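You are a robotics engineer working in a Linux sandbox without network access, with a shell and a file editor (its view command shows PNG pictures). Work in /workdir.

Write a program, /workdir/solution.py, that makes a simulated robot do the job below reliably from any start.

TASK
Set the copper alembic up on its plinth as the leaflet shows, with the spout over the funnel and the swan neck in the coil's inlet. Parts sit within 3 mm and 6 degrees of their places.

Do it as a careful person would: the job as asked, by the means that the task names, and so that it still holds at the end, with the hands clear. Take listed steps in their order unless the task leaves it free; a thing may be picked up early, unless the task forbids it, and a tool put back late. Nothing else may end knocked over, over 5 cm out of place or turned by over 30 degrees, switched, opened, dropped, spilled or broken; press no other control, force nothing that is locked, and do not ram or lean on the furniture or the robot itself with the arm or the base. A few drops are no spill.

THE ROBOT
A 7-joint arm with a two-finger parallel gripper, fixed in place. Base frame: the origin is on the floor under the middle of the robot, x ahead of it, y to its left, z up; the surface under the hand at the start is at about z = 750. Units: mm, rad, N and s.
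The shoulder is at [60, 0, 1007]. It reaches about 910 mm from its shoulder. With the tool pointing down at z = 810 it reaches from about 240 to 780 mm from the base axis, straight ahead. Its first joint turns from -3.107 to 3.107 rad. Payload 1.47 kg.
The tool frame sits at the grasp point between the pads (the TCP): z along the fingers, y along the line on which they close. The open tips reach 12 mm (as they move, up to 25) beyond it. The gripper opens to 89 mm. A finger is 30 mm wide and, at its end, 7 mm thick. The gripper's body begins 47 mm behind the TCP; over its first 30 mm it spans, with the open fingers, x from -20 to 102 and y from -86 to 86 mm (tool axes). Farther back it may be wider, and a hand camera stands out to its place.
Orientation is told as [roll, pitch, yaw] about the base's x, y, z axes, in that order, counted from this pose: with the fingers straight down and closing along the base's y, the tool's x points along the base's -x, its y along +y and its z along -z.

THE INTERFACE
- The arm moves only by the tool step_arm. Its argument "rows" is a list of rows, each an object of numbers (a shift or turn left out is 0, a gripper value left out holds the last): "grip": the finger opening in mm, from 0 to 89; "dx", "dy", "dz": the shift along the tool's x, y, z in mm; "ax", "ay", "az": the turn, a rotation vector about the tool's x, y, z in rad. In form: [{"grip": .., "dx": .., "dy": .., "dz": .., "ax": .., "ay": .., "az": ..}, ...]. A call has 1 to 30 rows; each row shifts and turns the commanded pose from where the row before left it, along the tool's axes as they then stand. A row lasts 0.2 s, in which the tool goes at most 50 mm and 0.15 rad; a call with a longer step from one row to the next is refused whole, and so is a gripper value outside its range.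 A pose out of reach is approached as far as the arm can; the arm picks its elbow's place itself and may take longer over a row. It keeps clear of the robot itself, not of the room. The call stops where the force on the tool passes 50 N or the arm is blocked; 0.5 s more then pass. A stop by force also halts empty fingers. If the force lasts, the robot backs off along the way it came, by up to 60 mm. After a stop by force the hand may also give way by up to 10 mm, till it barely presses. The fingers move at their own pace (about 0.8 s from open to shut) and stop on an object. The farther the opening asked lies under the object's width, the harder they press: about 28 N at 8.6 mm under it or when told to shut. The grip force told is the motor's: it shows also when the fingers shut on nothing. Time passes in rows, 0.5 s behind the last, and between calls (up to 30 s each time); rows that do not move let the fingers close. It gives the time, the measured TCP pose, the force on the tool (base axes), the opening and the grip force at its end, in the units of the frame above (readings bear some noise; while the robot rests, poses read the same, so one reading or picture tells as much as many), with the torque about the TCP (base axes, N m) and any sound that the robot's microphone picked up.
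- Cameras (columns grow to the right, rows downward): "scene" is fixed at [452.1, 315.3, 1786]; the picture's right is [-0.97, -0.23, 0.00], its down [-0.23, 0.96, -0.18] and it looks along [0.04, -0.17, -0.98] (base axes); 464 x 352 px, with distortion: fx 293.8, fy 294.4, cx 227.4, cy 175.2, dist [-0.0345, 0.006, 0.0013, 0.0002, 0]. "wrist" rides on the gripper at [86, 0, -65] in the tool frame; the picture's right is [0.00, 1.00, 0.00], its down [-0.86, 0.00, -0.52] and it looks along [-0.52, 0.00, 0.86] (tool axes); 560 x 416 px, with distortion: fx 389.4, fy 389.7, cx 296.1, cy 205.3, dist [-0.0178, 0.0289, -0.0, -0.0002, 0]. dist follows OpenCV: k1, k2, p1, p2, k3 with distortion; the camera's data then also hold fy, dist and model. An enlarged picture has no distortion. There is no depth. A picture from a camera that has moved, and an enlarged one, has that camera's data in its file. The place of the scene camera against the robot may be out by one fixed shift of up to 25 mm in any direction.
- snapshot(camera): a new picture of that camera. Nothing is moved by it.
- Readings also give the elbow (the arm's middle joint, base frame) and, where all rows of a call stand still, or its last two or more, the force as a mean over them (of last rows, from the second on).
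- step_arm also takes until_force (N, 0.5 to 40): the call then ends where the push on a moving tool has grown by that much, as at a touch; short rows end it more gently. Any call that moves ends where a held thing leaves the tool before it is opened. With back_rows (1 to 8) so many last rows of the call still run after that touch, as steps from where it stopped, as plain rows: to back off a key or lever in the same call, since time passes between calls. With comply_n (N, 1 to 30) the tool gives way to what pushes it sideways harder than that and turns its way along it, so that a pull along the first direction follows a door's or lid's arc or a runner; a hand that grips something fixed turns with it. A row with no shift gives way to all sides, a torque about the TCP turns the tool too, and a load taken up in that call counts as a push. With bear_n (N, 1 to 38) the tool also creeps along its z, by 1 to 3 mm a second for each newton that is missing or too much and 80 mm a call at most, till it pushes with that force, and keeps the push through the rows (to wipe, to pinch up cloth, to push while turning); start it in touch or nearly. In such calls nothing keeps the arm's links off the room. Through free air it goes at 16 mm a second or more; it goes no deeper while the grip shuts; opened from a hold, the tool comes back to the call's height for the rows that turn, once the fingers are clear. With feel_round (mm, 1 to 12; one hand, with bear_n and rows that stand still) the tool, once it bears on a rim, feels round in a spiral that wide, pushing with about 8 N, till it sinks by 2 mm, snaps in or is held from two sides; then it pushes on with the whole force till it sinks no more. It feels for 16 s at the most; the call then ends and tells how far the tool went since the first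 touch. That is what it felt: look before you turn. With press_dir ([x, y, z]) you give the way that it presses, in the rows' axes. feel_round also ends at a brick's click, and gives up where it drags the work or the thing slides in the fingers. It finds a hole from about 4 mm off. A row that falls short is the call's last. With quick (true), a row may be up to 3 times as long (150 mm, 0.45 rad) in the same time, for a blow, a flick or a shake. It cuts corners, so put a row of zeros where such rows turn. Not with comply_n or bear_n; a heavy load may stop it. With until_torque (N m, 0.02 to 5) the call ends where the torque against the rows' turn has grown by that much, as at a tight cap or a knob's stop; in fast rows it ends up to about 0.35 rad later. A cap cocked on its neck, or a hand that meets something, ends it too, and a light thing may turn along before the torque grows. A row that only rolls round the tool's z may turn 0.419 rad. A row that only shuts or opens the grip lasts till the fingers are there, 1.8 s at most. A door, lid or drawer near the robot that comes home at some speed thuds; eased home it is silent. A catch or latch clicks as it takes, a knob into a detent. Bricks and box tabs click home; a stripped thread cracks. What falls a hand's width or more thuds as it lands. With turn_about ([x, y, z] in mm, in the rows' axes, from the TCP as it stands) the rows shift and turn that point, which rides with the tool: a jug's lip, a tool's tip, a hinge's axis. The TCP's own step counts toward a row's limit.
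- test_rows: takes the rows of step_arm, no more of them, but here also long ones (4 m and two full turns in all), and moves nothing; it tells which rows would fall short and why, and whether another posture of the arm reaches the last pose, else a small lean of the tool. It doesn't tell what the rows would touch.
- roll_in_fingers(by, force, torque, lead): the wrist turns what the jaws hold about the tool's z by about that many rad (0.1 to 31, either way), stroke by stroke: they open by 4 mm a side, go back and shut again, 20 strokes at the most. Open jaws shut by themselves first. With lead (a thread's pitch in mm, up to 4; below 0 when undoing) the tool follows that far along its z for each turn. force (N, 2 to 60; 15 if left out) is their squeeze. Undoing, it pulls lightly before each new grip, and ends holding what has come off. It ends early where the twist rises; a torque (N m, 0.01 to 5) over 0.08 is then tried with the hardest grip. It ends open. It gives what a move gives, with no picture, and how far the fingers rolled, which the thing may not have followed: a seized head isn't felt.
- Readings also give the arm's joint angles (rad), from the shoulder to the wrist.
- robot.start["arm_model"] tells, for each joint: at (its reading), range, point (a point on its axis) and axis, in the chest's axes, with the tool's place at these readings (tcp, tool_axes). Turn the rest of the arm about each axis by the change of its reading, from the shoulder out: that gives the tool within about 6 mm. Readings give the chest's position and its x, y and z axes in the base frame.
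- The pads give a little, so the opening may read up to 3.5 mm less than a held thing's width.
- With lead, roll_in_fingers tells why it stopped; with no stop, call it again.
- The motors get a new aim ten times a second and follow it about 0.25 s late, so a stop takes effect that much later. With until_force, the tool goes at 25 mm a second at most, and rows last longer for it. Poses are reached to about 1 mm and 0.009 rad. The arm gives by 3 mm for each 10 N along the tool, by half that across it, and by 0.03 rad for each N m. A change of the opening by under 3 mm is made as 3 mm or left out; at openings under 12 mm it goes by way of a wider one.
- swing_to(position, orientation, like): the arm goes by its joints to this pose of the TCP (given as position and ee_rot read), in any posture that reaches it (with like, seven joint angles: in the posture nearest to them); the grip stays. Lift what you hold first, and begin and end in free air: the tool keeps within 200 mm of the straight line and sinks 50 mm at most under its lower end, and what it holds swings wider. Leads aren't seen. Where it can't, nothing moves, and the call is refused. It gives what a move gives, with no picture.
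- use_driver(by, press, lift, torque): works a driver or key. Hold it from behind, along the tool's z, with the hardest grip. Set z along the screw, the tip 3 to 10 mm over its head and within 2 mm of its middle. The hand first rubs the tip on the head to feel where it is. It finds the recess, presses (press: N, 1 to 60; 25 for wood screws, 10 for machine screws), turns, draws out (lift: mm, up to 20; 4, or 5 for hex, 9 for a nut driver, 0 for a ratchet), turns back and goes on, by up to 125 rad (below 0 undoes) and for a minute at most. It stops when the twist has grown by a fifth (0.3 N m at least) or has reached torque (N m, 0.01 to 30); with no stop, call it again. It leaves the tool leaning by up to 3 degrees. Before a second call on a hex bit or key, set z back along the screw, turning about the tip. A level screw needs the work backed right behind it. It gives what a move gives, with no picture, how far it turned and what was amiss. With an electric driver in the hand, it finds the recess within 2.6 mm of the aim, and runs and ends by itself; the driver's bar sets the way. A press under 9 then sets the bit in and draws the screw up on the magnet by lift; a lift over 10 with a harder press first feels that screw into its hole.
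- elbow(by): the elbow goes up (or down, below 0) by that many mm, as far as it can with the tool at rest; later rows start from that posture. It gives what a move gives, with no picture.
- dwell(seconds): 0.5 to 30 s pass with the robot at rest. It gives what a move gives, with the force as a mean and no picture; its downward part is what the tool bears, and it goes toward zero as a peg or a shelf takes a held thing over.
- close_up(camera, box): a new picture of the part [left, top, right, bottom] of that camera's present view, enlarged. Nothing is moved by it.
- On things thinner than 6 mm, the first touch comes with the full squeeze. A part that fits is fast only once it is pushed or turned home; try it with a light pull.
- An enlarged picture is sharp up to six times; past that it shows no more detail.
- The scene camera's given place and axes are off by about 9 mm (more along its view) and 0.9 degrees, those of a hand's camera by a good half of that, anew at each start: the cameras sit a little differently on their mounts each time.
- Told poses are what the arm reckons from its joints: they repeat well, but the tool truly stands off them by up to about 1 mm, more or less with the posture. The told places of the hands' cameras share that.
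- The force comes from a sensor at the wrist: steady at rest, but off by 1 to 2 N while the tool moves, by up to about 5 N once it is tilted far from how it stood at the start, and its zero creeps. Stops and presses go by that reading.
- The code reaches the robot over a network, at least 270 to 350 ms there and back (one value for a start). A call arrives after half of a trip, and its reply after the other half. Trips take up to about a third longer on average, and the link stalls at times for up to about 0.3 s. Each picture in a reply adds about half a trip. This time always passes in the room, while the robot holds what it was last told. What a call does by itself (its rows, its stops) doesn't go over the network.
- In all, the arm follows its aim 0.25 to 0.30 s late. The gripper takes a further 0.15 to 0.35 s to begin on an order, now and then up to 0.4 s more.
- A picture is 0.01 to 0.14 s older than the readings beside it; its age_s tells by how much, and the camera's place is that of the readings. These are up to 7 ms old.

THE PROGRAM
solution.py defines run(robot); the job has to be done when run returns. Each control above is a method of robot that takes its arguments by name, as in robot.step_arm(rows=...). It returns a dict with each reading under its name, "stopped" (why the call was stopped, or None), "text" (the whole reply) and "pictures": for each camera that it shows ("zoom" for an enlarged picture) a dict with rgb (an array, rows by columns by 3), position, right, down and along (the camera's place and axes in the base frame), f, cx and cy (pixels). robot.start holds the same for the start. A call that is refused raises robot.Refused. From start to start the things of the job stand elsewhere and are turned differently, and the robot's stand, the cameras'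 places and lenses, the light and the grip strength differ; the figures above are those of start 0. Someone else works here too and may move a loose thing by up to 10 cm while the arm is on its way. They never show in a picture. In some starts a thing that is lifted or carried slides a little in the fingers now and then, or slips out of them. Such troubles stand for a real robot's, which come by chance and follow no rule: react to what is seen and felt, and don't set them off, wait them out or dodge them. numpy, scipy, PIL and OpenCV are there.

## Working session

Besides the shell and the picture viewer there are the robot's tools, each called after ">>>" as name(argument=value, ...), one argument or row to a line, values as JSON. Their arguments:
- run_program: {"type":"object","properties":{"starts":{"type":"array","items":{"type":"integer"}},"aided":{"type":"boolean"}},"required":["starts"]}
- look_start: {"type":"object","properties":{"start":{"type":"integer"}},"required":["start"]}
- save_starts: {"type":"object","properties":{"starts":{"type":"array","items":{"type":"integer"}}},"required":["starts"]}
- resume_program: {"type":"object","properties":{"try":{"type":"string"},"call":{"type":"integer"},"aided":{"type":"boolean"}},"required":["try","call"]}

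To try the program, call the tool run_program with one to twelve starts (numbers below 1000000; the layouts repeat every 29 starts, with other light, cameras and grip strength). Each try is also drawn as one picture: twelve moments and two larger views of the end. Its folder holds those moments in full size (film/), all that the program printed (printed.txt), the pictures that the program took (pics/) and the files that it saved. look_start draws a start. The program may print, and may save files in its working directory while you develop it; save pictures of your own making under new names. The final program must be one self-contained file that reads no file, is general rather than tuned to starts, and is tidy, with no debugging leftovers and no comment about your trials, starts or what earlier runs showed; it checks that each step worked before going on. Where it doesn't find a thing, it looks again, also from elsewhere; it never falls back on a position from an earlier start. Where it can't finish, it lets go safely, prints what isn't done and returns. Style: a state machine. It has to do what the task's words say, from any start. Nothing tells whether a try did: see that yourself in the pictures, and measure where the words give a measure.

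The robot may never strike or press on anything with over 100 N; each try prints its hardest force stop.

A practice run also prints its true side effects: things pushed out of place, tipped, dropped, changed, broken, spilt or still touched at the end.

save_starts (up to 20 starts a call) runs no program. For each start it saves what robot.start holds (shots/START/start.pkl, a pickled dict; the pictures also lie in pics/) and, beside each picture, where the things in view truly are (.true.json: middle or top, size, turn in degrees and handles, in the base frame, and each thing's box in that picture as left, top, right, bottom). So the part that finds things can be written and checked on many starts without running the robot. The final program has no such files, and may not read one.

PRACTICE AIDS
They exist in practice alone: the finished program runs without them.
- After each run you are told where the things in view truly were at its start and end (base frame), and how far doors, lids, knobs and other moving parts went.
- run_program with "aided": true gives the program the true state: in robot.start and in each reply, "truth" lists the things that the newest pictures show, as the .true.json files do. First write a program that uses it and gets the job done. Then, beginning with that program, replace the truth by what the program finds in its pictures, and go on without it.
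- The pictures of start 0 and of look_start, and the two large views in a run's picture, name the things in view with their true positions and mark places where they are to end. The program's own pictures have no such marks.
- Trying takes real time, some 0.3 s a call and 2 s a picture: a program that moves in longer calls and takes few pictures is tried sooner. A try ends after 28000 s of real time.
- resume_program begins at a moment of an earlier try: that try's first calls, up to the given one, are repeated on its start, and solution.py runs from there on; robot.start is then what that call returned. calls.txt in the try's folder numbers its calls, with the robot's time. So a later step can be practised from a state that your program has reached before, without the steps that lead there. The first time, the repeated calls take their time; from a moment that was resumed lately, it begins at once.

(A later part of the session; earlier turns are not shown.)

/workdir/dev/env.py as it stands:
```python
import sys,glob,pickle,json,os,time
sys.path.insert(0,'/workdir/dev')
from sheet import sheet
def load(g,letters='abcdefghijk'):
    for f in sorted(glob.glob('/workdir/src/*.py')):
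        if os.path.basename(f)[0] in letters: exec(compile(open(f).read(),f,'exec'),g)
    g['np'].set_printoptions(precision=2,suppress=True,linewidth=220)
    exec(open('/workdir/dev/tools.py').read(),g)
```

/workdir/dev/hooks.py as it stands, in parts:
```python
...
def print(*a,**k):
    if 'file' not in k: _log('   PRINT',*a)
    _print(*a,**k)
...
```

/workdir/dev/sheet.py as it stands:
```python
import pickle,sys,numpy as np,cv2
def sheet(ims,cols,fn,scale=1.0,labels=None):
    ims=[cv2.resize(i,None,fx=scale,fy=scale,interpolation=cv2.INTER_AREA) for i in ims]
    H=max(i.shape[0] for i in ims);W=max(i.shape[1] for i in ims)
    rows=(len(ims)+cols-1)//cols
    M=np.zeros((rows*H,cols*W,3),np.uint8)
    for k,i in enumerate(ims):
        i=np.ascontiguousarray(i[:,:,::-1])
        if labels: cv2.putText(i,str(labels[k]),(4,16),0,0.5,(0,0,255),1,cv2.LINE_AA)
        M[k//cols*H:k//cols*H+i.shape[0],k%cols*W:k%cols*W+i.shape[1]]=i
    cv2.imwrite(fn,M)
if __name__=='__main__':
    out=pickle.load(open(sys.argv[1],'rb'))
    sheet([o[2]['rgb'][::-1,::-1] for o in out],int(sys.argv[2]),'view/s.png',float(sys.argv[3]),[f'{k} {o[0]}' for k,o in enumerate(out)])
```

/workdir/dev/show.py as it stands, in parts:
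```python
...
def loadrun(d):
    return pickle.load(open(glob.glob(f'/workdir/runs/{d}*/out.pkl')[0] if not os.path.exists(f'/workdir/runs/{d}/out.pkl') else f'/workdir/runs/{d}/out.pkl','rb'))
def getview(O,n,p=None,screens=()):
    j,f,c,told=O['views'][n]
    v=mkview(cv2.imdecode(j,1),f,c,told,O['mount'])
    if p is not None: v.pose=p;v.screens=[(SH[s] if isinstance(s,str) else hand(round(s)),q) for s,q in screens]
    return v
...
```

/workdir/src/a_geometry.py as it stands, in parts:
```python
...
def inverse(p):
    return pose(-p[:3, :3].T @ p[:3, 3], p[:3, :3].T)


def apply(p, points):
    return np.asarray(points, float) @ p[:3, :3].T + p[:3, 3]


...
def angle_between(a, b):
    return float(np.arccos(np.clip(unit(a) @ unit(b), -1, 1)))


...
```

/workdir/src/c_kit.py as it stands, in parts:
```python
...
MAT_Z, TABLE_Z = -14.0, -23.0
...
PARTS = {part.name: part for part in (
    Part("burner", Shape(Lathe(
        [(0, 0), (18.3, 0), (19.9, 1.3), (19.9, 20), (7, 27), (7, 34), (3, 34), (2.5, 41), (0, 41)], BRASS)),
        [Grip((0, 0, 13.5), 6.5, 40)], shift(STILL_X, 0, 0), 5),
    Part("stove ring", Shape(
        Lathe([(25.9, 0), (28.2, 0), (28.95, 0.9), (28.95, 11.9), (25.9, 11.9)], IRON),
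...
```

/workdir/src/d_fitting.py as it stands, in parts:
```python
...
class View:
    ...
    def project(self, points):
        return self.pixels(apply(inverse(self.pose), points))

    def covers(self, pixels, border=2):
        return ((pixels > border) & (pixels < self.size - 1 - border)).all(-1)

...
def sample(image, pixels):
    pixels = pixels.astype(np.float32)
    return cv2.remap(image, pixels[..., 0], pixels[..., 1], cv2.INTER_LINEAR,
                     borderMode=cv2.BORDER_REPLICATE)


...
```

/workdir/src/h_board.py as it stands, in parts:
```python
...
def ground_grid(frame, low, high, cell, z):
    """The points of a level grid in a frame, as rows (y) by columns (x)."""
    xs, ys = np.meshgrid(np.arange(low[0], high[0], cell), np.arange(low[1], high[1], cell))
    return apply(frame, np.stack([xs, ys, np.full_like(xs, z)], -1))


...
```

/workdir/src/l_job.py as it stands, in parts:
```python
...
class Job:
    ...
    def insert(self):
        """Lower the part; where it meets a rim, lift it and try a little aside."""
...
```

```bash
cd /workdir && for f in $(grep -l "left the tool" runs/*/log.txt); do echo "=== $f"; grep -B5 -A8 "!!.*left the tool" $f | cut -c1-230 | grep -v "fit[0-9]" ; done | head -150
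```

```text
=== runs/018_start23/log.txt
joint angles: [1.257, 0.155, -0.068, 1.97, 0.007, 1.192, -0.04]
elbow: [93.8, 91.1, 1288.0]
joints allow a turn about the tool's z of: [3.142, -2.967]
chest position: [-0.1, 0.1, 1007.0]
chest axes: [[1.0, 0.0, 0.0], [0.0, 1.0, 0.0],
 149.2 #70    !! Setback('the arm stopped: stopped in row 6: the held thing left the tool; the commanded pose is now the measured one')
 149.2 #70    PRINT carry: the arm stopped: stopped in row 6: the held thing left the tool; the commanded pose is now the measured one
 149.2 #70 RECOVER stove ring
 149.2 #70    PRINT The stove ring is not where it was.
 151.9 #71    feel touched=False left[ 0.02  0.61 -0.05] df[-0.2  0.6 -0.3] 
 153.0 #72    feel touched=False left[-0.08  0.51 -0.35] df[-0.2  0.   0.1] 
 153.0 #72 SEARCH stove ring
 157.4 #74    grip 89.0 gap 88.8 force 0.0 f[-0.1  1.  -0.2] dz -0.1 q[ 1.31 -0.87  0.02  2.87 -0.14  0.62  0.29]
 164.4 #81    found [27, 28, 29, 30] [('stove ring', 0.67, array([168.87, 425.99, 784.18]), 'truth[169. 426. 785.] y-156.0 t0 err[-0.16  0.01  0.09] myyaw-36 mytilt0')]
=== runs/019_start215/log.txt
joint angles: [-0.887, 0.248, -0.028, 2.155, 0.164, 0.927, -0.742]
elbow: [136.0, -96.0, 1277.8]
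joints allow a turn about the tool's z of: [4.363, -2.443]
chest position: [-0.0, -0.3, 1007.1]
chest axes: [[1.0, 0.0, 0.0], [0.0, 1.
 479.0 #256    !! Setback('the arm stopped: stopped in row 6: the held thing left the tool; the commanded pose is now the measured one')
 479.0 #256    PRINT grasp: the arm stopped: stopped in row 6: the held thing left the tool; the commanded pose is now the measured one
 479.0 #256 RECOVER funnel
 479.0 #256    PRINT The funnel is not where it was.
 479.0 #257    SOUND  [[1.0, 0.0, 0.0], [0.0, 1.0, 0.0], [0.0, 0.0, 1.0]] | heard: thud
 481.7 #257    feel touched=False left[ 0.22 -0.35  0.71] df[ 0.2  0.1 -0.1] 
 484.2 #258    feel touched=False left[ 0.32 -0.05  0.21] df[-0.3  0.   0.2] 
 484.2 #258 SEARCH funnel
 488.2 #260    grip 89.0 gap 88.7 force 0.1 f[0.5 0.3 0.5] dz -0.1 q[-1.03 -0.46  0.02  2.63  0.15  0.44 -0.24]
=== runs/019_start217/log.txt
joint angles: [0.721, 0.386, -0.302, 1.627, -0.164, 1.011, 0.761]
elbow: [188.0, 92.1, 1259.1]
joints allow a turn about the tool's z of: [2.967, -4.014]
chest position: [-0.0, 0.1, 1006.9]
chest axes: [[1.0, 0.0, 0.0], [0.0, 1.0, 
 235.8 #119    !! Setback('the arm stopped: stopped in row 13: the held thing left the tool; the commanded pose is now the measured one')
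 235.8 #119    PRINT carry: the arm stopped: stopped in row 13: the held thing left the tool; the commanded pose is now the measured one
 235.8 #119 RECOVER column
 235.8 #119    PRINT The column is not where it was.
 238.5 #120    feel touched=False left[0.06 0.56 0.12] df[0.2 0.  0.1] 
 239.6 #121    feel touched=False left[0.26 0.36 0.32] df[ 0.1  0.  -0.1] 
 239.6 #121 SEARCH column
 243.7 #123    grip 89.0 gap 88.5 force 0.0 f[-0.6  0.5  0. ] dz -0.2 q[ 0.39 -0.26  0.01  2.48 -0.15  0.4  -0.16]
 250.2 #130    found [43, 44, 45, 46] [('column', 0.65, array([588.36, 245.26, 782.81]), 'truth[590. 245. 784.] y-61.0 t91 err[-1.18  0.53 -1.18] myyaw-64 mytilt90')]
--
joint angles: [0.157, -0.082, -0.014, 2.339, -0.024, 1.058, -0.11]
elbow: [88.1, 4.0, 1302.9]
joints allow a turn about the tool's z of: [3.142, -2.967]
chest position: [-0.0, 0.1, 1006.9]
chest axes: [[1.0, 0.0, 0.0], [0.0, 1.0,
 517.2 #263    !! Setback('the arm stopped: stopped in row 6: the held thing left the tool; the commanded pose is now the measured one')
 517.2 #263    PRINT grasp: the arm stopped: stopped in row 6: the held thing left the tool; the commanded pose is now the measured one
 517.2 #263 RECOVER pedestal
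 517.2 #263    PRINT The pedestal is not where it was.
 520.0 #264    feel touched=False left[-0.4   0.38  0.43] df[-0.3 -0.4 -0.1] 
 521.0 #265    feel touched=False left[-0.5   0.28  0.23] df[ 0.  -0.1 -0.2] 
 521.0 #265 SEARCH pedestal
 525.2 #267    grip 89.0 gap 88.8 force 0.0 f[-0.7  0.8 -0.2] dz -0.5 q[-0.03 -0.95 -0.01  2.82 -0.01  0.88  0.  ]
 531.4 #274    found [89, 90, 91, 92] [('pedestal', 0.82, array([430.07,  48.15, 804.61]), 'truth[430.  48. 802.] y66.0 t0 err[ 0.07  0.19 -1.06] myyaw-90 mytilt0')]
=== runs/019_start218/log.txt
joint angles: [-0.244, 0.635, 0.003, 1.419, -0.005, 0.913, 0.026]
elbow: [270.0, -51.9, 1211.0]
joints allow a turn about the tool's z of: [3.316, -3.491]
chest position: [-0.2, 0.1, 1007.0]
chest axes: [[1.0, 0.0, 0.0], [0.0, 1.0, 0
 376.7 #198    !! Setback('the arm stopped: stopped in row 6: the held thing left the tool; the commanded pose is now the measured one')
 376.7 #198    PRINT grasp: the arm stopped: stopped in row 6: the held thing left the tool; the commanded pose is now the measured one
 376.7 #198 RECOVER pedestal
 376.7 #199 CARRY pedestal
--
joint angles: [-0.243, 0.81, -0.002, 1.079, 0.0, 1.251, 0.017]
elbow: [301.0, -59.9, 1171.1]
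joints allow a turn about the tool's z of: [3.316, -3.316]
chest position: [-0.2, 0.1, 1007.0]
chest axes: [[1.0, 0.0, 0.0], [0.0, 1.0, 0.0],
 420.7 #222    !! Setback('the arm stopped: stopped in row 6: the held thing left the tool; the commanded pose is now the measured one')
 420.7 #222    PRINT grasp: the arm stopped: stopped in row 6: the held thing left the tool; the commanded pose is now the measured one
 420.7 #222 RECOVER pedestal
 420.7 #223    LOADERR pedestal e(tool)[ 1.99  0.09 -6.1 ] tilt mine 0.5 true 0
=== runs/019_start229/log.txt
joint angles: [0.469, 0.328, -0.038, 1.723, 0.003, 1.262, -0.049]
elbow: [189.1, 63.1, 1268.0]
joints allow a turn about the tool's z of: [3.142, -3.142]
chest position: [-0.0, 0.1, 1007.0]
chest axes: [[1.0, 0.0, 0.0], [0.0, 1.0, 
 150.9 #70    !! Setback('the arm stopped: stopped in row 7: the held thing left the tool; the commanded pose is now the measured one')
 150.9 #70    PRINT carry: the arm stopped: stopped in row 7: the held thing left the tool; the commanded pose is now the measured one
 150.9 #70 RECOVER stove ring
 150.9 #70    PRINT The stove ring is not where it was.
 153.6 #71    feel touched=False left[-0.06  0.43  1.2 ] df[0.6 0.1 0. ] 
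 154.7 #72    feel touched=False left[0.14 0.23 0.3 ] df[-0.2 -0.1 -0.3] 
 154.7 #72 SEARCH stove ring
 159.2 #74    grip 89.0 gap 88.9 force 0.1 f[ 0.2 -0.2  0.7] dz -0.2 q[ 0.38 -0.61 -0.01  2.74 -0.06  0.48  0.1 ]
 167.7 #81    found [27, 28, 29, 30] [('stove ring', 0.63, array([505.4 , 220.92, 784.09]), 'truth[506. 221. 785.] y49.0 t0 err[-0.6  -0.04  0.01] myyaw-89 mytilt0')]
--
joint angles: [0.553, 0.895, -0.042, 0.934, 0.086, 1.21, -0.941]
elbow: [284.0, 136.0, 1149.0]
joints allow a turn about the tool's z of: [4.189, -2.269]
chest position: [-0.0, 0.1, 1007.0]
chest axes: [[1.0, 0.0, 0.0], [0.0, 1.0,
 296.8 #141    !! Setback('the arm stopped: stopped in row 16: the held thing left the tool; the commanded pose is now the measured one')
 296.8 #141    PRINT carry: the arm stopped: stopped in row 16: the held thing left the tool; the commanded pose is now the measured one
 296.8 #141 RECOVER column
 296.8 #141    PRINT The column is not where it was.
 299.5 #142    feel touched=False left[0.26 0.   0.88] df[0.4 0.3 0.1] 
 300.6 #143    feel touched=False left[ 0.16 -0.2   0.48] df[-0.1 -0.1  0. ] 
 300.6 #143 SEARCH column
 305.1 #145    grip 89.0 gap 88.9 force 0.0 f[-0.3 -0.4  0.1] dz -0.2 q[ 0.61  0.13 -0.06  2.04 -0.05  0.44  0.1 ]
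 314.3 #152    found [51, 52, 53, 54] [('column', 0.66, array([709.8 , 397.63, 784.25]), 'truth[710. 398. 784.] y-177.0 t91 err[-0.28  0.17  0.26] myyaw4 mytilt91')]
--
joint angles: [-0.038, 0.318, 0.143, 1.838, -0.047, 0.99, 0.12]
elbow: [200.9, 2.1, 1269.0]
joints allow a turn about the tool's z of: [3.142, -3.316]
chest position: [-0.0, 0.1, 1007.0]
chest axes: [[1.0, 0.0001, 0.0], [-0.0001, 1.
 497.2 #244    !! Setback('the arm stopped: stopped in row 7: the held thing left the tool; the commanded pose is now the measured one')
 497.2 #244    PRINT carry: the arm stopped: stopped in row 7: the held thing left the tool; the commanded pose is now the measured one
 497.2 #244 RECOVER pedestal
 497.2 #244    PRINT The pedestal is not where it was.
 499.9 #245    feel touched=False left[ 0.1  -0.19  1.1 ] df[ 0.   0.6 -0.1] 
 500.9 #246    feel touched=False left[-0.   -0.19  0.6 ] df[0.1 0.  0.2] 
 500.9 #246 SEARCH pedestal
 505.1 #248    grip 89.0 gap 88.9 force 0.1 f[-0.5  0.2  0.2] dz -0.1 q[-0.02 -0.43  0.    2.61  0.01  0.42 -0.01]
 511.8 #255    found [83, 84, 85, 86] [('pedestal', 0.64, array([645.51,  17.56, 788.07]), 'truth[643.  16. 788.] y120.0 t97 err[-0.59 -0.36  0.5 ] myyaw121 mytilt97')]
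```

```bash
cd /workdir && cat src/d_fitting.py; cat dev/ed.py; cat dev/t_plan.py
```

```text
# -------------------------------------------------------------- edge fitting


class View:
    """A picture without distortion and the pose of its camera."""

    def __init__(self, picture, mount=np.eye(4)):
        self.f, self.centre = picture["f"], np.array([picture["cx"], picture["cy"]])
        self.rgb = picture["rgb"]
        if "dist" in picture:
            told = np.array([[self.f, 0, self.centre[0]], [0, picture["fy"], self.centre[1]], [0, 0, 1]])
            ideal = told.copy()
            ideal[1, 1] = self.f
            maps = cv2.initUndistortRectifyMap(told, np.array(picture["dist"], float), None, ideal,
                                               self.rgb.shape[1::-1], cv2.CV_32FC1)
            self.rgb = cv2.remap(self.rgb, *maps, cv2.INTER_CUBIC, borderMode=cv2.BORDER_REPLICATE)
        axes = Rotation.from_matrix(np.c_[picture["right"], picture["down"], picture["along"]])
        self.told = pose(picture["position"], axes.as_matrix())
        self.pose = self.told @ mount
        self.size = np.array(self.rgb.shape[1::-1])
        self.screens = []

    @cached_property
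    def tones(self):
        return cv2.GaussianBlur(np.sqrt(self.rgb.astype(np.float32) + 12), (0, 0), 0.8)

    def pixels(self, local):
        return self.centre + self.f * local[..., :2] / np.maximum(local[..., 2:], 1e-3)

    def project(self, points):
        return self.pixels(apply(inverse(self.pose), points))

    def covers(self, pixels, border=2):
        return ((pixels > border) & (pixels < self.size - 1 - border)).all(-1)

    def rays(self, pixels):
        flat = (np.asarray(pixels, float) - self.centre) / self.f
        return np.concatenate([flat, np.ones_like(flat[..., :1])], -1) @ self.pose[:3, :3].T

    def screened(self, points, others=()):
        """Which points the hand or the given (shape, pose) pairs hide."""
        hidden = np.zeros(len(points), bool)
        for shape, place in [*((s, self.pose @ p) for s, p in self.screens), *others]:
            back, live = inverse(place), ~hidden
            hidden[live] = shape.hides(apply(back, points[live]), apply(back, self.pose[:3, 3]))
        return hidden


def sample(image, pixels):
    pixels = pixels.astype(np.float32)
    return cv2.remap(image, pixels[..., 0], pixels[..., 1], cv2.INTER_LINEAR,
                     borderMode=cv2.BORDER_REPLICATE)


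def visible_edges(view, shape, place, spacing, others=()):
    rows = shape.edges(apply(inverse(place), view.pose[:3, 3]), spacing)
    rows = rows[view.covers(view.project(apply(place, rows[:, :3])), 4)]
    return rows[~view.screened(apply(place, rows[:, :3]), others)]


def edginess(view, shape, place, slides):
    """How much of a shape's outline lies on edges of a picture, for each of some small slides."""
    rows, middle = visible_edges(view, shape, place, 2.5), apply(place, shape.middle)
    if not len(rows):
        return 0.0
    points = view.project(apply(place, rows[:, :3]))
    across = unit(view.project(apply(place, rows[:, :3] + 0.1 * rows[:, 3:6])) - points)[:, ::-1] * (1, -1)
    points = points + (view.project(middle + slides) - view.project(middle))[:, None]
    step = ((sample(view.tones, points + across) - sample(view.tones, points - across)) ** 2).sum(-1) / 4
    return step / (step + Match.FAINT ** 2) @ rows[:, 6] / rows[:, 6].sum()


class Match:
    """The picture's edges that lie within reach of a shape's edges."""

    PEAKS, FAINT = 5, 0.22

    def __init__(self, view, rows, relative, reach):
        self.view, self.points, self.weights = view, rows[:, :3], rows[:, 6]
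        local = apply(relative, self.points)
        self.origin = view.pixels(local)
        self.scale = view.f / np.median(local[:, 2])
        along = view.pixels(local + 0.1 * rows[:, 3:6] @ relative[:3, :3].T) - self.origin
        self.weights = self.weights * np.minimum(1, np.linalg.norm(along, axis=1) / (0.07 * self.scale))
        along = unit(along)
        self.across = along[:, ::-1] * (1, -1)
        span = int(np.ceil(reach * self.scale)) + 3
        steps = np.arange(-span, span + 1)
        line = self.origin[:, None] + steps[:, None] * self.across[:, None]
        strips = [sample(view.tones, line + k * along[:, None]) for k in (-1.5, 0, 1.5)]
        tones = sum(strips) / 3
        slope = np.linalg.norm(tones[:, 2:] - tones[:, :-2], axis=-1) / 2
        lengthwise = np.linalg.norm(strips[2] - strips[0], axis=-1)[:, 2:-2] / 3
        left, mid, right = slope[:, :-2], slope[:, 1:-1], slope[:, 2:]
        offsets = steps[2:-2] + 0.5 * (left - right) / np.minimum(left + right - 2 * mid, -1e-6)
        strength = np.maximum(mid - 1.5 * lengthwise, 0) ** 2
        strength = strength / (strength + self.FAINT ** 2)
        strength *= (mid > left) & (mid >= right) & view.covers(line[:, 2:-2])
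        best = np.argsort(-strength * np.exp(-0.5 * (steps[2:-2] / span) ** 2), axis=1)[:, :self.PEAKS]
        self.strength = np.take_along_axis(strength, best, 1)
        self.offsets = np.where(self.strength > 0, np.take_along_axis(offsets, best, 1), 0)

    def travel(self, relative):
        """How far each point has gone across its edge, in pixels."""
        return ((self.view.pixels(apply(relative, self.points)) - self.origin) * self.across).sum(1)

    def pull(self, relative, blur):
        """Each point's wanted move in mm, its weight and its support."""
        miss = (self.offsets - self.travel(relative)[:, None]) / self.scale
        width = max(blur, 0.7 / self.scale)
        votes = self.strength * np.exp(-0.5 * (miss / width) ** 2)
        total = votes.sum(1)
        return ((votes * miss).sum(1) / (total + 1e-9), self.weights * total / (total + 0.3) / width ** 2,
                votes.max(1))


@dataclass
class Fit:
    values: np.ndarray
    support: float
    count: float
    spread: np.ndarray


def fit_edges(pairs, poses_of, leeway, blurs, spacing, others=()):
    """Find the values at which shapes best lie on the edges of pictures.

    pairs lists (view, shape); poses_of(values) gives a (camera pose, shape
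    pose) for each. leeway is each value's prior spread about zero, and blurs
    are the ever finer distances in mm over which edges attract.
    """
    leeway = np.asarray(leeway, float)
    values, normal = np.zeros(len(leeway)), np.diag(leeway ** -2.0)

    def relatives(v):
        return [inverse(camera) @ place for camera, place in poses_of(v)]

    for blur in blurs:
        matches = {}
        for k, ((view, shape), (camera, place)) in enumerate(zip(pairs, poses_of(values))):
            rows = visible_edges(view, shape, view.pose @ inverse(camera) @ place, spacing,
                                 [other for other in others if other[0] is not shape])
            if len(rows) > 5:
                matches[k] = Match(view, rows, inverse(camera) @ place, 3 * blur)
        if not matches:
            return Fit(values, 0.0, 0.0, leeway)
        now = relatives(values)
        moved = [relatives(values + 1e-4 * e) for e in np.eye(len(values))]
        slopes = {k: np.array([m.travel(r[k]) - m.travel(now[k]) for r in moved]).T / (1e-4 * m.scale)
                  for k, m in matches.items()}
        for _ in range(6):
            normal, force = np.diag(leeway ** -2.0), -values / leeway ** 2
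            for k, match in matches.items():
                miss, weight, _ = match.pull(now[k], blur)
                weighted = slopes[k].T * weight * spacing / 8
                normal += weighted @ slopes[k]
                force += weighted @ miss
            values = values + 1.4 * np.linalg.solve(normal, force)
            now = relatives(values)
    count = sum(m.weights.sum() for m in matches.values())
    support = sum(m.weights @ m.pull(now[k], blurs[-1])[2] for k, m in matches.items())
    return Fit(values, support / count, count * spacing, np.sqrt(np.diag(np.linalg.inv(normal))))


def fit_pose(views, shape, guess, leeway, blurs, spacing=1.5, others=(), about=None):
    """Refine a pose; leeway holds three shifts and three turns in outer axes, about the middle or a point."""
    about = apply(guess, shape.middle) if about is None else about

    def poses_of(values):
        place = nudge(values, about) @ guess
        return [(view.pose, place) for view in views]

    fit = fit_edges([(view, shape) for view in views], poses_of, leeway, blurs, spacing, others)
    return nudge(fit.values, about) @ guess, fit


def fit_group(views, things, about, others):
    """The small shift and level turn about a point that brings (shape, pose) pairs onto the pictures' edges."""
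    def motion(values):
        return nudge([*values[:3], 0, 0, values[3]], about)

    def poses_of(values):
        moved = motion(values)
        return [(view.pose, moved @ place) for view in views for _, place in things]

    fit = fit_edges([(view, shape) for view in views for shape, _ in things], poses_of, (1, 1, 0.6, 0.002),
                    (1.5, 0.8, 0.4), 2.0, others)
    return motion(fit.values), fit


def fit_spoke(view, place):
    """Turn the coil about its axis till its spoke lies on a bright streak of a picture."""
    places = place @ spins(360)
    red = sample(view.tones, view.project([apply(turned, SPOKE) for turned in places]))[..., 0].mean(1)
    streak = 2 * red - np.roll(red, 25) - np.roll(red, -25)
    return places[sum(np.roll(streak, k) for k in range(-5, 6)).argmax()]


def facing(dial, eye):
    """The cosine of the angle between a dial's axis and the way to an eye."""
    return dial[:3, 2] @ unit(eye - dial[:3, 3])


def tick_contrast(view, dial):
    """How strongly the dial's sixteenths of a turn are marked on the side that a picture shows."""
    angles, depth = np.linspace(-2.3, 2.3, 120), 6.2 * np.sign(facing(dial, view.pose[:3, 3]))
    rings = [np.c_[r * np.sin(angles), r * np.cos(angles), 0 * angles + depth] for r in (9.5, 10.5, 11.5)]
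    tones = sample(view.tones, view.project(apply(dial, rings))).mean(-1)
    ripple = (tones / tones.mean() - 1) * np.hanning(len(angles))
    return np.abs(ripple @ np.exp(16j * angles)).max() / len(angles)
def sub(f,a,b,n=1):
    f=f if '/' in f else __import__('glob').glob(f'/workdir/src/{f}_*.py')[0]
    s=open(f).read(); assert s.count(a)>=1,(f,a); open(f,'w').write(s.replace(a,b) if n==0 else s.replace(a,b,n))
def between(f,a,b,new):
    """replace from the start of a up to (not including) b"""
    f=f if '/' in f else __import__('glob').glob(f'/workdir/src/{f}_*.py')[0]
    s=open(f).read(); i=s.index(a); j=s.index(b,i+1) if b else len(s); open(f,'w').write(s[:i]+new+s[j:])
import sys; sys.path.insert(0,'/workdir/dev')
from env import *; load(globals(),'abcdefghijk')
L=pickle.load(open('dev/layouts.pkl','rb'))
def lean(t): return int(round(np.degrees(angle_between(t[:3,2],-Z))))
for k in [int(a) for a in sys.argv[1:]] or L:
    board,places=L[k];line=[];t0=time.time()
    S=Scene(board,board);S.places=dict(places);S.leaflet=board@shift(150,200,TABLE_Z)
    worry={}
    for part in S.to_do():
        t=S.when_due(part).plan(part)
        c=np.inf if t is None else t.cost
        if c>EASY_COST: worry[part.name]=c
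    line.append(f"[{time.time()-t0:.0f}s "+str({n[:4]:round(float(c),1) for n,c in worry.items()})+']')
    for it in range(25):
        if not S.to_do(): break
        t=None
        for n,c in list(worry.items()):
            if PARTS[n] is S.to_do()[0]: del worry[n];continue
            e=S.plan_ahead(PARTS[n])
            if e: del worry[n]
            if e and e.cost<c-.7: t=e;part=PARTS[n];line.append('EARLY');break
        if t is None: part=S.to_do()[0];t=S.plan(part)
        n=part.name
        if t is None: line.append(f"{n[:4]} NONE");S.places[n]=S.seat(part);continue
        S.places[n]=t.target
        if t.cost>4.4 or not S.seated(part) or n=='thermometer': line.append(f"{n[:4]} {t.cost:.1f} w{t.width:.0f} {lean(t.source@t.hold)}>{lean(t.target@t.hold)}"+('' if S.seated(part) else ' holder' if t.goal.sink else ' mat'))
    print(k,round(board[0,3]),f"{time.time()-t0:.0f}s",'|'.join(line),flush=True)
```

```bash
cd /workdir && cat > dev/x7.py <<'E'
import sys; sys.path.insert(0,'/workdir/dev')
from env import *; load(globals(),'abcdefghijk')
L=pickle.load(open('dev/layouts.pkl','rb'))
for k in L:
    board,places=L[k]; out=[]
    for n,p in places.items():
        m=apply(inverse(board)@p,PARTS[n].shape.middle)
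        if m[1]<-175 or abs(m[0])>335 or m[1]>90: out.append(f"{n[:4]}({m[0]:.0f},{m[1]:.0f},t{np.degrees(angle_between(p[:3,2],Z)):.0f})")
    print(k,board[:2,3].round(),' '.join(out))
E
python dev/x7.py; cat dev/env.py; cat src/b_solids.py | sed -n 150,210p
```

```text
0 [653. 100.] colu(-386,-91,t18) helm(-219,97,t1) phia(-54,-234,t0) funn(398,-76,t0) buck(54,-205,t0) coil(193,-240,t13)
1 [554.  -0.] burn(-127,97,t0) boil(-346,-35,t0) funn(336,-175,t0) buck(388,-82,t18) coil(181,-232,t19) ther(320,123,t0)
2 [752.  48.] burn(-197,-229,t21) stov(-284,-192,t0) boil(-395,-82,t12) siev(10,-234,t17) helm(-139,93,t0) phia(67,-235,t0) funn(367,-5,t0) buck(337,-212,t1)
3 [604.  -0.] burn(-120,252,t0) stov(-379,-181,t18) colu(-37,-232,t17) phia(63,-196,t0) funn(-232,-233,t0) coil(186,-198,t0) ther(370,-140,t92)
4 [703.   0.] burn(72,-230,t20) stov(-382,-173,t16) boil(-348,-7,t0) siev(-140,-231,t21) helm(-181,143,t15) buck(352,-175,t1)
5 [553.   0.] stov(-351,-124,t0) boil(-351,35,t0) colu(-109,164,t0) siev(-352,-208,t0) phia(211,-237,t0) buck(388,-117,t4) ther(62,-176,t90)
6 [605. -49.] burn(-133,-229,t20) boil(-231,98,t0) helm(-129,191,t107) coil(186,-233,t17) ther(80,-208,t89)
7 [703.  50.] colu(-359,-64,t0) siev(-283,-234,t17) helm(-170,140,t16) phia(32,-208,t0) funn(86,-234,t0) buck(339,-137,t0) coil(-120,-182,t0)
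8 [604.   0.] burn(-171,158,t0) boil(-292,97,t0) siev(68,-240,t14) buck(344,-163,t0) coil(-97,-232,t19) ther(239,111,t90)
9 [603.   0.] stov(-198,-182,t0) colu(-116,-194,t0) siev(-188,141,t16) funn(93,-226,t0) buck(359,-149,t0) coil(346,-4,t0)
10 [603. 100.] burn(-277,-229,t20) boil(-402,-13,t4) siev(123,-240,t13) funn(-75,-188,t0) buck(358,-88,t0)
11 [553.   0.] burn(-170,-191,t0) boil(-362,-37,t0) siev(14,-238,t14) phia(185,-233,t0) funn(328,-226,t0) buck(354,-118,t0) coil(249,-209,t0)
12 [603.  -0.] stov(-392,-70,t11) colu(-284,-232,t18) siev(-180,157,t0) helm(-369,36,t0) phia(-119,-212,t1) funn(334,-236,t69) buck(335,-128,t1)
13 [553.  50.] stov(-368,-140,t0) boil(-385,-41,t18) siev(173,-231,t19) phia(-22,-184,t0) buck(68,-193,t0) coil(245,-231,t19)
14 [604.  50.] burn(-126,115,t0) stov(-351,-162,t0) colu(-387,8,t16) siev(-99,-192,t0) helm(-263,195,t124) funn(367,31,t0) coil(259,-198,t0) ther(337,-60,t91)
15 [704.  50.] burn(-326,-211,t0) helm(-112,181,t0) phia(173,-209,t1) buck(339,-33,t0) coil(70,-205,t1) ther(292,-198,t89)
16 [653. -51.] burn(-366,-116,t0) boil(-355,23,t0) colu(-275,-214,t0) siev(-158,-229,t23) funn(278,-236,t0) buck(364,-152,t0) ther(81,-189,t90)
17 [603.  50.] burn(-382,-107,t25) stov(-295,-194,t0) boil(-302,108,t0) siev(-147,-197,t0) helm(-128,104,t0) coil(397,-69,t0)
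18 [604.   1.] burn(-300,143,t1) stov(-345,-157,t1) boil(-339,-20,t0) colu(-157,154,t0) phia(-149,-237,t0) funn(-218,-228,t71) buck(376,-131,t0) ther(359,-7,t92)
19 [603. 100.] boil(-301,95,t0) colu(-267,-233,t17) helm(-152,106,t0) phia(149,-234,t1) funn(357,9,t0) buck(368,-133,t0) coil(-14,-209,t0) ther(326,-223,t0)
20 [554.  99.] colu(-315,-237,t15) helm(-141,108,t0) buck(377,-17,t0) ther(109,-205,t90)
21 [653.  50.] burn(-382,-18,t23) stov(-397,-93,t10) colu(-117,169,t0) siev(-64,-179,t0) helm(-233,106,t0) pede(341,-173,t0) funn(367,-86,t0) ther(350,-10,t90)
22 [ 654. -100.] burn(-157,-210,t0) stov(-286,93,t0) colu(-402,-72,t0) siev(-57,-238,t15) buck(299,-176,t0) coil(178,-191,t0) ther(73,-202,t90)
23 [462. 321.] stov(-322,-205,t0) boil(-335,-81,t0) colu(-368,24,t0) helm(-149,142,t15) funn(25,-202,t0) buck(392,-97,t5) coil(185,-186,t0)
24 [703.  49.] burn(-87,-233,t17) stov(-338,-151,t0) boil(-202,-191,t0) siev(101,-234,t17) phia(297,-239,t0) ther(303,111,t90)
25 [653. -51.] burn(14,-238,t0) stov(-390,-96,t12) pede(396,-18,t0) funn(204,-226,t73) buck(369,-121,t1) coil(288,-236,t15)
26 [603. 100.] burn(80,-178,t0) stov(-122,-190,t0) boil(-343,-20,t0) colu(-291,176,t91) siev(211,-232,t19) phia(-282,-237,t0) buck(321,-187,t0) ther(381,-70,t102)
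27 [391. 392.] stov(-387,-118,t13) colu(-122,138,t17) siev(-291,106,t0) funn(-21,-199,t0) buck(394,-132,t14) coil(190,-196,t0)
28 [654.   0.] stov(-353,-193,t0) boil(-351,31,t0) colu(-202,153,t0) siev(-153,-209,t0) funn(-8,-224,t0) buck(386,-59,t28) coil(335,-232,t18)
import sys,glob,pickle,json,os,time
sys.path.insert(0,'/workdir/dev')
from sheet import sheet
def load(g,letters='abcdefghijk'):
    for f in sorted(glob.glob('/workdir/src/*.py')):
        if os.path.basename(f)[0] in letters: exec(compile(open(f).read(),f,'exec'),g)
    g['np'].set_printoptions(precision=2,suppress=True,linewidth=220)
    exec(open('/workdir/dev/tools.py').read(),g)
        for k, a, b in itertools.product(range(3), (-1, 1), (-1, 1)):
            i, j = (k + 1) % 3, (k + 2) % 3
            seen = int(a * eye[i] > self.half[i]) + int(b * eye[j] > self.half[j])
            if seen:
                shares = spaced(2 * self.half[k], spacing)
                points = np.tile(self.half, (len(shares), 1))
                points[:, i] *= a
                points[:, j] *= b
                points[:, k] *= 2 * shares - 1
                rows.append(edge_rows(apply(self.frame, points), self.frame[:3, k],
                                      OUTLINE if seen == 1 else CREASE))
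        return np.vstack(rows) if rows else np.empty((0, 7))


class Shape:
    """A rigid union of solids."""

    def __init__(self, *solids, halo=-0.3, grain=4.0):
        self.solids, self.halo, self.grain = solids, halo, grain

    @cached_property
    def skin(self):
        return np.vstack([solid.skin(self.grain) for solid in self.solids])

    @cached_property
    def fine_skin(self):
        return np.vstack([solid.skin(0.6 * self.grain) for solid in self.solids])

    @cached_property
    def middle(self):
        return (self.skin.min(0) + self.skin.max(0)) / 2

    @cached_property
    def radius(self):
        return np.linalg.norm(self.skin - self.middle, axis=1).max()

    def distance(self, points):
        return np.min([solid.distance(points) for solid in self.solids], axis=0)

    def hides(self, points, eye):
        """Which points lie behind the shape, grown by its halo, seen from the eye."""
        rays = unit(eye - points)
        nearest = np.einsum("ij,ij->i", self.middle - points, rays)
        chord = (self.radius + self.halo) ** 2 - ((self.middle - points) ** 2).sum(1) + nearest ** 2
        chord = np.sqrt(np.maximum(chord, 0))
        at = np.maximum(nearest - chord, 0.6)
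        end = np.minimum(nearest + chord, np.linalg.norm(eye - points, axis=1))
        hidden, live = np.zeros(len(points), bool), np.flatnonzero(at < end)
        ahead = 0.9 * np.arange(6)
        while len(live):
            gap = self.distance(points[live, None] + (at[live, None] + ahead)[..., None] * rays[live, None])
            hidden[live] = (gap < self.halo).any(1)
            at[live] += ahead[-1] + np.maximum(0.9, 0.7 * (gap[:, -1] - self.halo))
            live = live[~hidden[live] & (at[live] < end[live])]
        return hidden

    def edges(self, eye, spacing):
        rows = np.vstack([solid.edges(eye, spacing) for solid in self.solids])
        rows = rows[rows[:, 6] > 0]
        rows = rows[self.distance(rows[:, :3]) > -0.4]
        return rows[~self.hides(rows[:, :3], eye)]
```

View /workdir/start0/pics/000_scene.png

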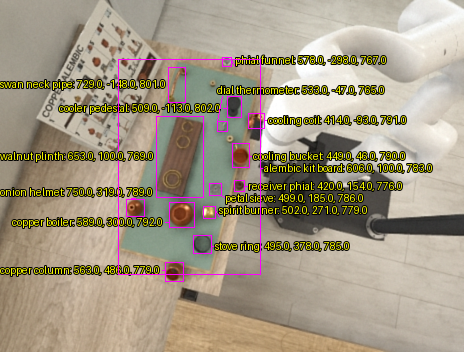

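```bash
cd /workdir && cat dev/tools.py | head -80; cat dev/show.py | head -50
```

```text
def draw(view,items,im=None,col=(0,255,0),spacing=1.2):
    im=np.ascontiguousarray(view.rgb.copy() if im is None else im)
    for shape,place in items:
        rows=visible_edges(view,shape,place,spacing)
        for u,w in zip(view.project(apply(place,rows[:,:3])),rows[:,6]):
            cv2.circle(im,(int(round(u[0]*8)),int(round(u[1]*8))),7,col if w>.6 else (0,160,255),-1,cv2.LINE_AA,3)
    return im
NAMES={'burner':'spirit burner','stove ring':'stove ring','boiler':'copper boiler','column':'copper column','sieve':'petal sieve','helmet':'onion helmet','pedestal':'cooler pedestal','phial':'receiver phial','funnel':'phial funnel','bucket':'cooling bucket','coil':'cooling coil','swan neck':'swan neck pipe','thermometer':'dial thermometer'}
def mkview(rgb,f,centre,told,mount,gap=89):
    v=View(dict(f=f,cx=centre[0],cy=centre[1],rgb=rgb,position=told[:3,3],right=told[:3,0],down=told[:3,1],along=told[:3,2]),mount)
    v.screens=[(hand(gap),inverse(CAMERA@mount))]
    return v
def survey_data(start):
    d=sorted(glob.glob(f'/workdir/runs/01[0-2]_start{start}/out.pkl'))[-1]
    log,out=pickle.load(open(d,'rb'))
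    if start in (M:=pickle.load(open('/workdir/dev/mounts.pkl','rb'))): out['mount'],out['board'],_=M[start]
    truth={}
    for l in log:
        for t in l[7] or []: truth[t['name']]=t
    views={tag:[mkview(*l[1:5],out['mount']) for l in log if l[0]==tag] for tag in ('top','cal','survey')}
    return views,out['board'],truth,log
STARTS=[116,117,118,119,120,122,123,128,130,131,134,135,141,142,143]
"""python dev/show.py RUNDIR cols scale item...   item: fN (fit N on its last view), fN:k, vN (plain view)"""
import sys; sys.path.insert(0,'/workdir/dev')
from env import *; load(globals(),'abcdefghi')
SH={n:p.shape for n,p in PARTS.items()};SH.update(plinth=PLINTH,holders=HOLDERS,leaflet=LEAFLET)
def loadrun(d):
    return pickle.load(open(glob.glob(f'/workdir/runs/{d}*/out.pkl')[0] if not os.path.exists(f'/workdir/runs/{d}/out.pkl') else f'/workdir/runs/{d}/out.pkl','rb'))
def getview(O,n,p=None,screens=()):
    j,f,c,told=O['views'][n]
    v=mkview(cv2.imdecode(j,1),f,c,told,O['mount'])
    if p is not None: v.pose=p;v.screens=[(SH[s] if isinstance(s,str) else hand(round(s)),q) for s,q in screens]
    return v
def fitviews(O,k): return [getview(O,*x) for x in O['fits'][k]['views']]
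def overlay(v,shape,place,others=(),im=None,col=(0,255,0)):
    im=np.ascontiguousarray(v.rgb.copy() if im is None else im)
    rows=visible_edges(v,shape,place,1.5,others)
    for u,w in zip(v.project(apply(place,rows[:,:3])),rows[:,6]):
        cv2.circle(im,(int(round(u[0]*8)),int(round(u[1]*8))),7,col if w>.6 else (0,160,255),-1,cv2.LINE_AA,3)
    return im
if __name__=='__main__':
    O=loadrun(sys.argv[1]);ims=[];lab=[]
    for it in sys.argv[4:]:
        if it[0]=='v': ims.append(getview(O,int(it[1:])).rgb)
        else:
            k,_,j=it[1:].partition(':');F=O['fits'][int(k)];v=fitviews(O,int(k))[int(j or -1)]
            im=None
            for n,pl in (zip(F['name'],F['place']) if isinstance(F['name'],list) else [(F['name'],F['place'])]):
                im=overlay(v,SH[n],pl,[(SH[s],p) for s,p in F['others'] if s in SH and s!=n],im)
            ims.append(im)
        lab.append(it)
    sheet(ims,int(sys.argv[2]),'view/a.png',float(sys.argv[3]),lab)
```

```bash
cd /workdir && cat > dev/x8.py <<'E'
import sys; sys.path.insert(0,'/workdir/dev')
from show import *
ims=[]
for d in ('019_start215','019_start229','018_start23','019_start217'):
    O=loadrun(d);board=O['scene'][0]
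    grid=ground_grid(board,(-650,-400),(600,400),1.6,TABLE_Z)[::-1]
    tot=0;w=1e-3
    for n in range(0,15):
        if 0<n<7: continue
        v=getview(O,n);px=v.project(grid);m=v.covers(px)[..., None]*1.0
        tot=tot+m*sample(v.rgb,px);w=w+m
    im=np.ascontiguousarray((tot/w).astype(np.uint8))
    for x in range(-600,600,50): cv2.line(im,(int((x+650)/1.6),0),(int((x+650)/1.6),12 if x%100 else 25),(255,0,0))
    for y in range(-400,400,50): cv2.line(im,(0,int((400-y)/1.6)),(12 if y%100 else 25,int((400-y)/1.6)),(255,0,0))
    ims.append(im)
sheet(ims,2,'view/a.png',1.0,list('abcd'))
E
python dev/x8.py
```

```text
(no output)
```

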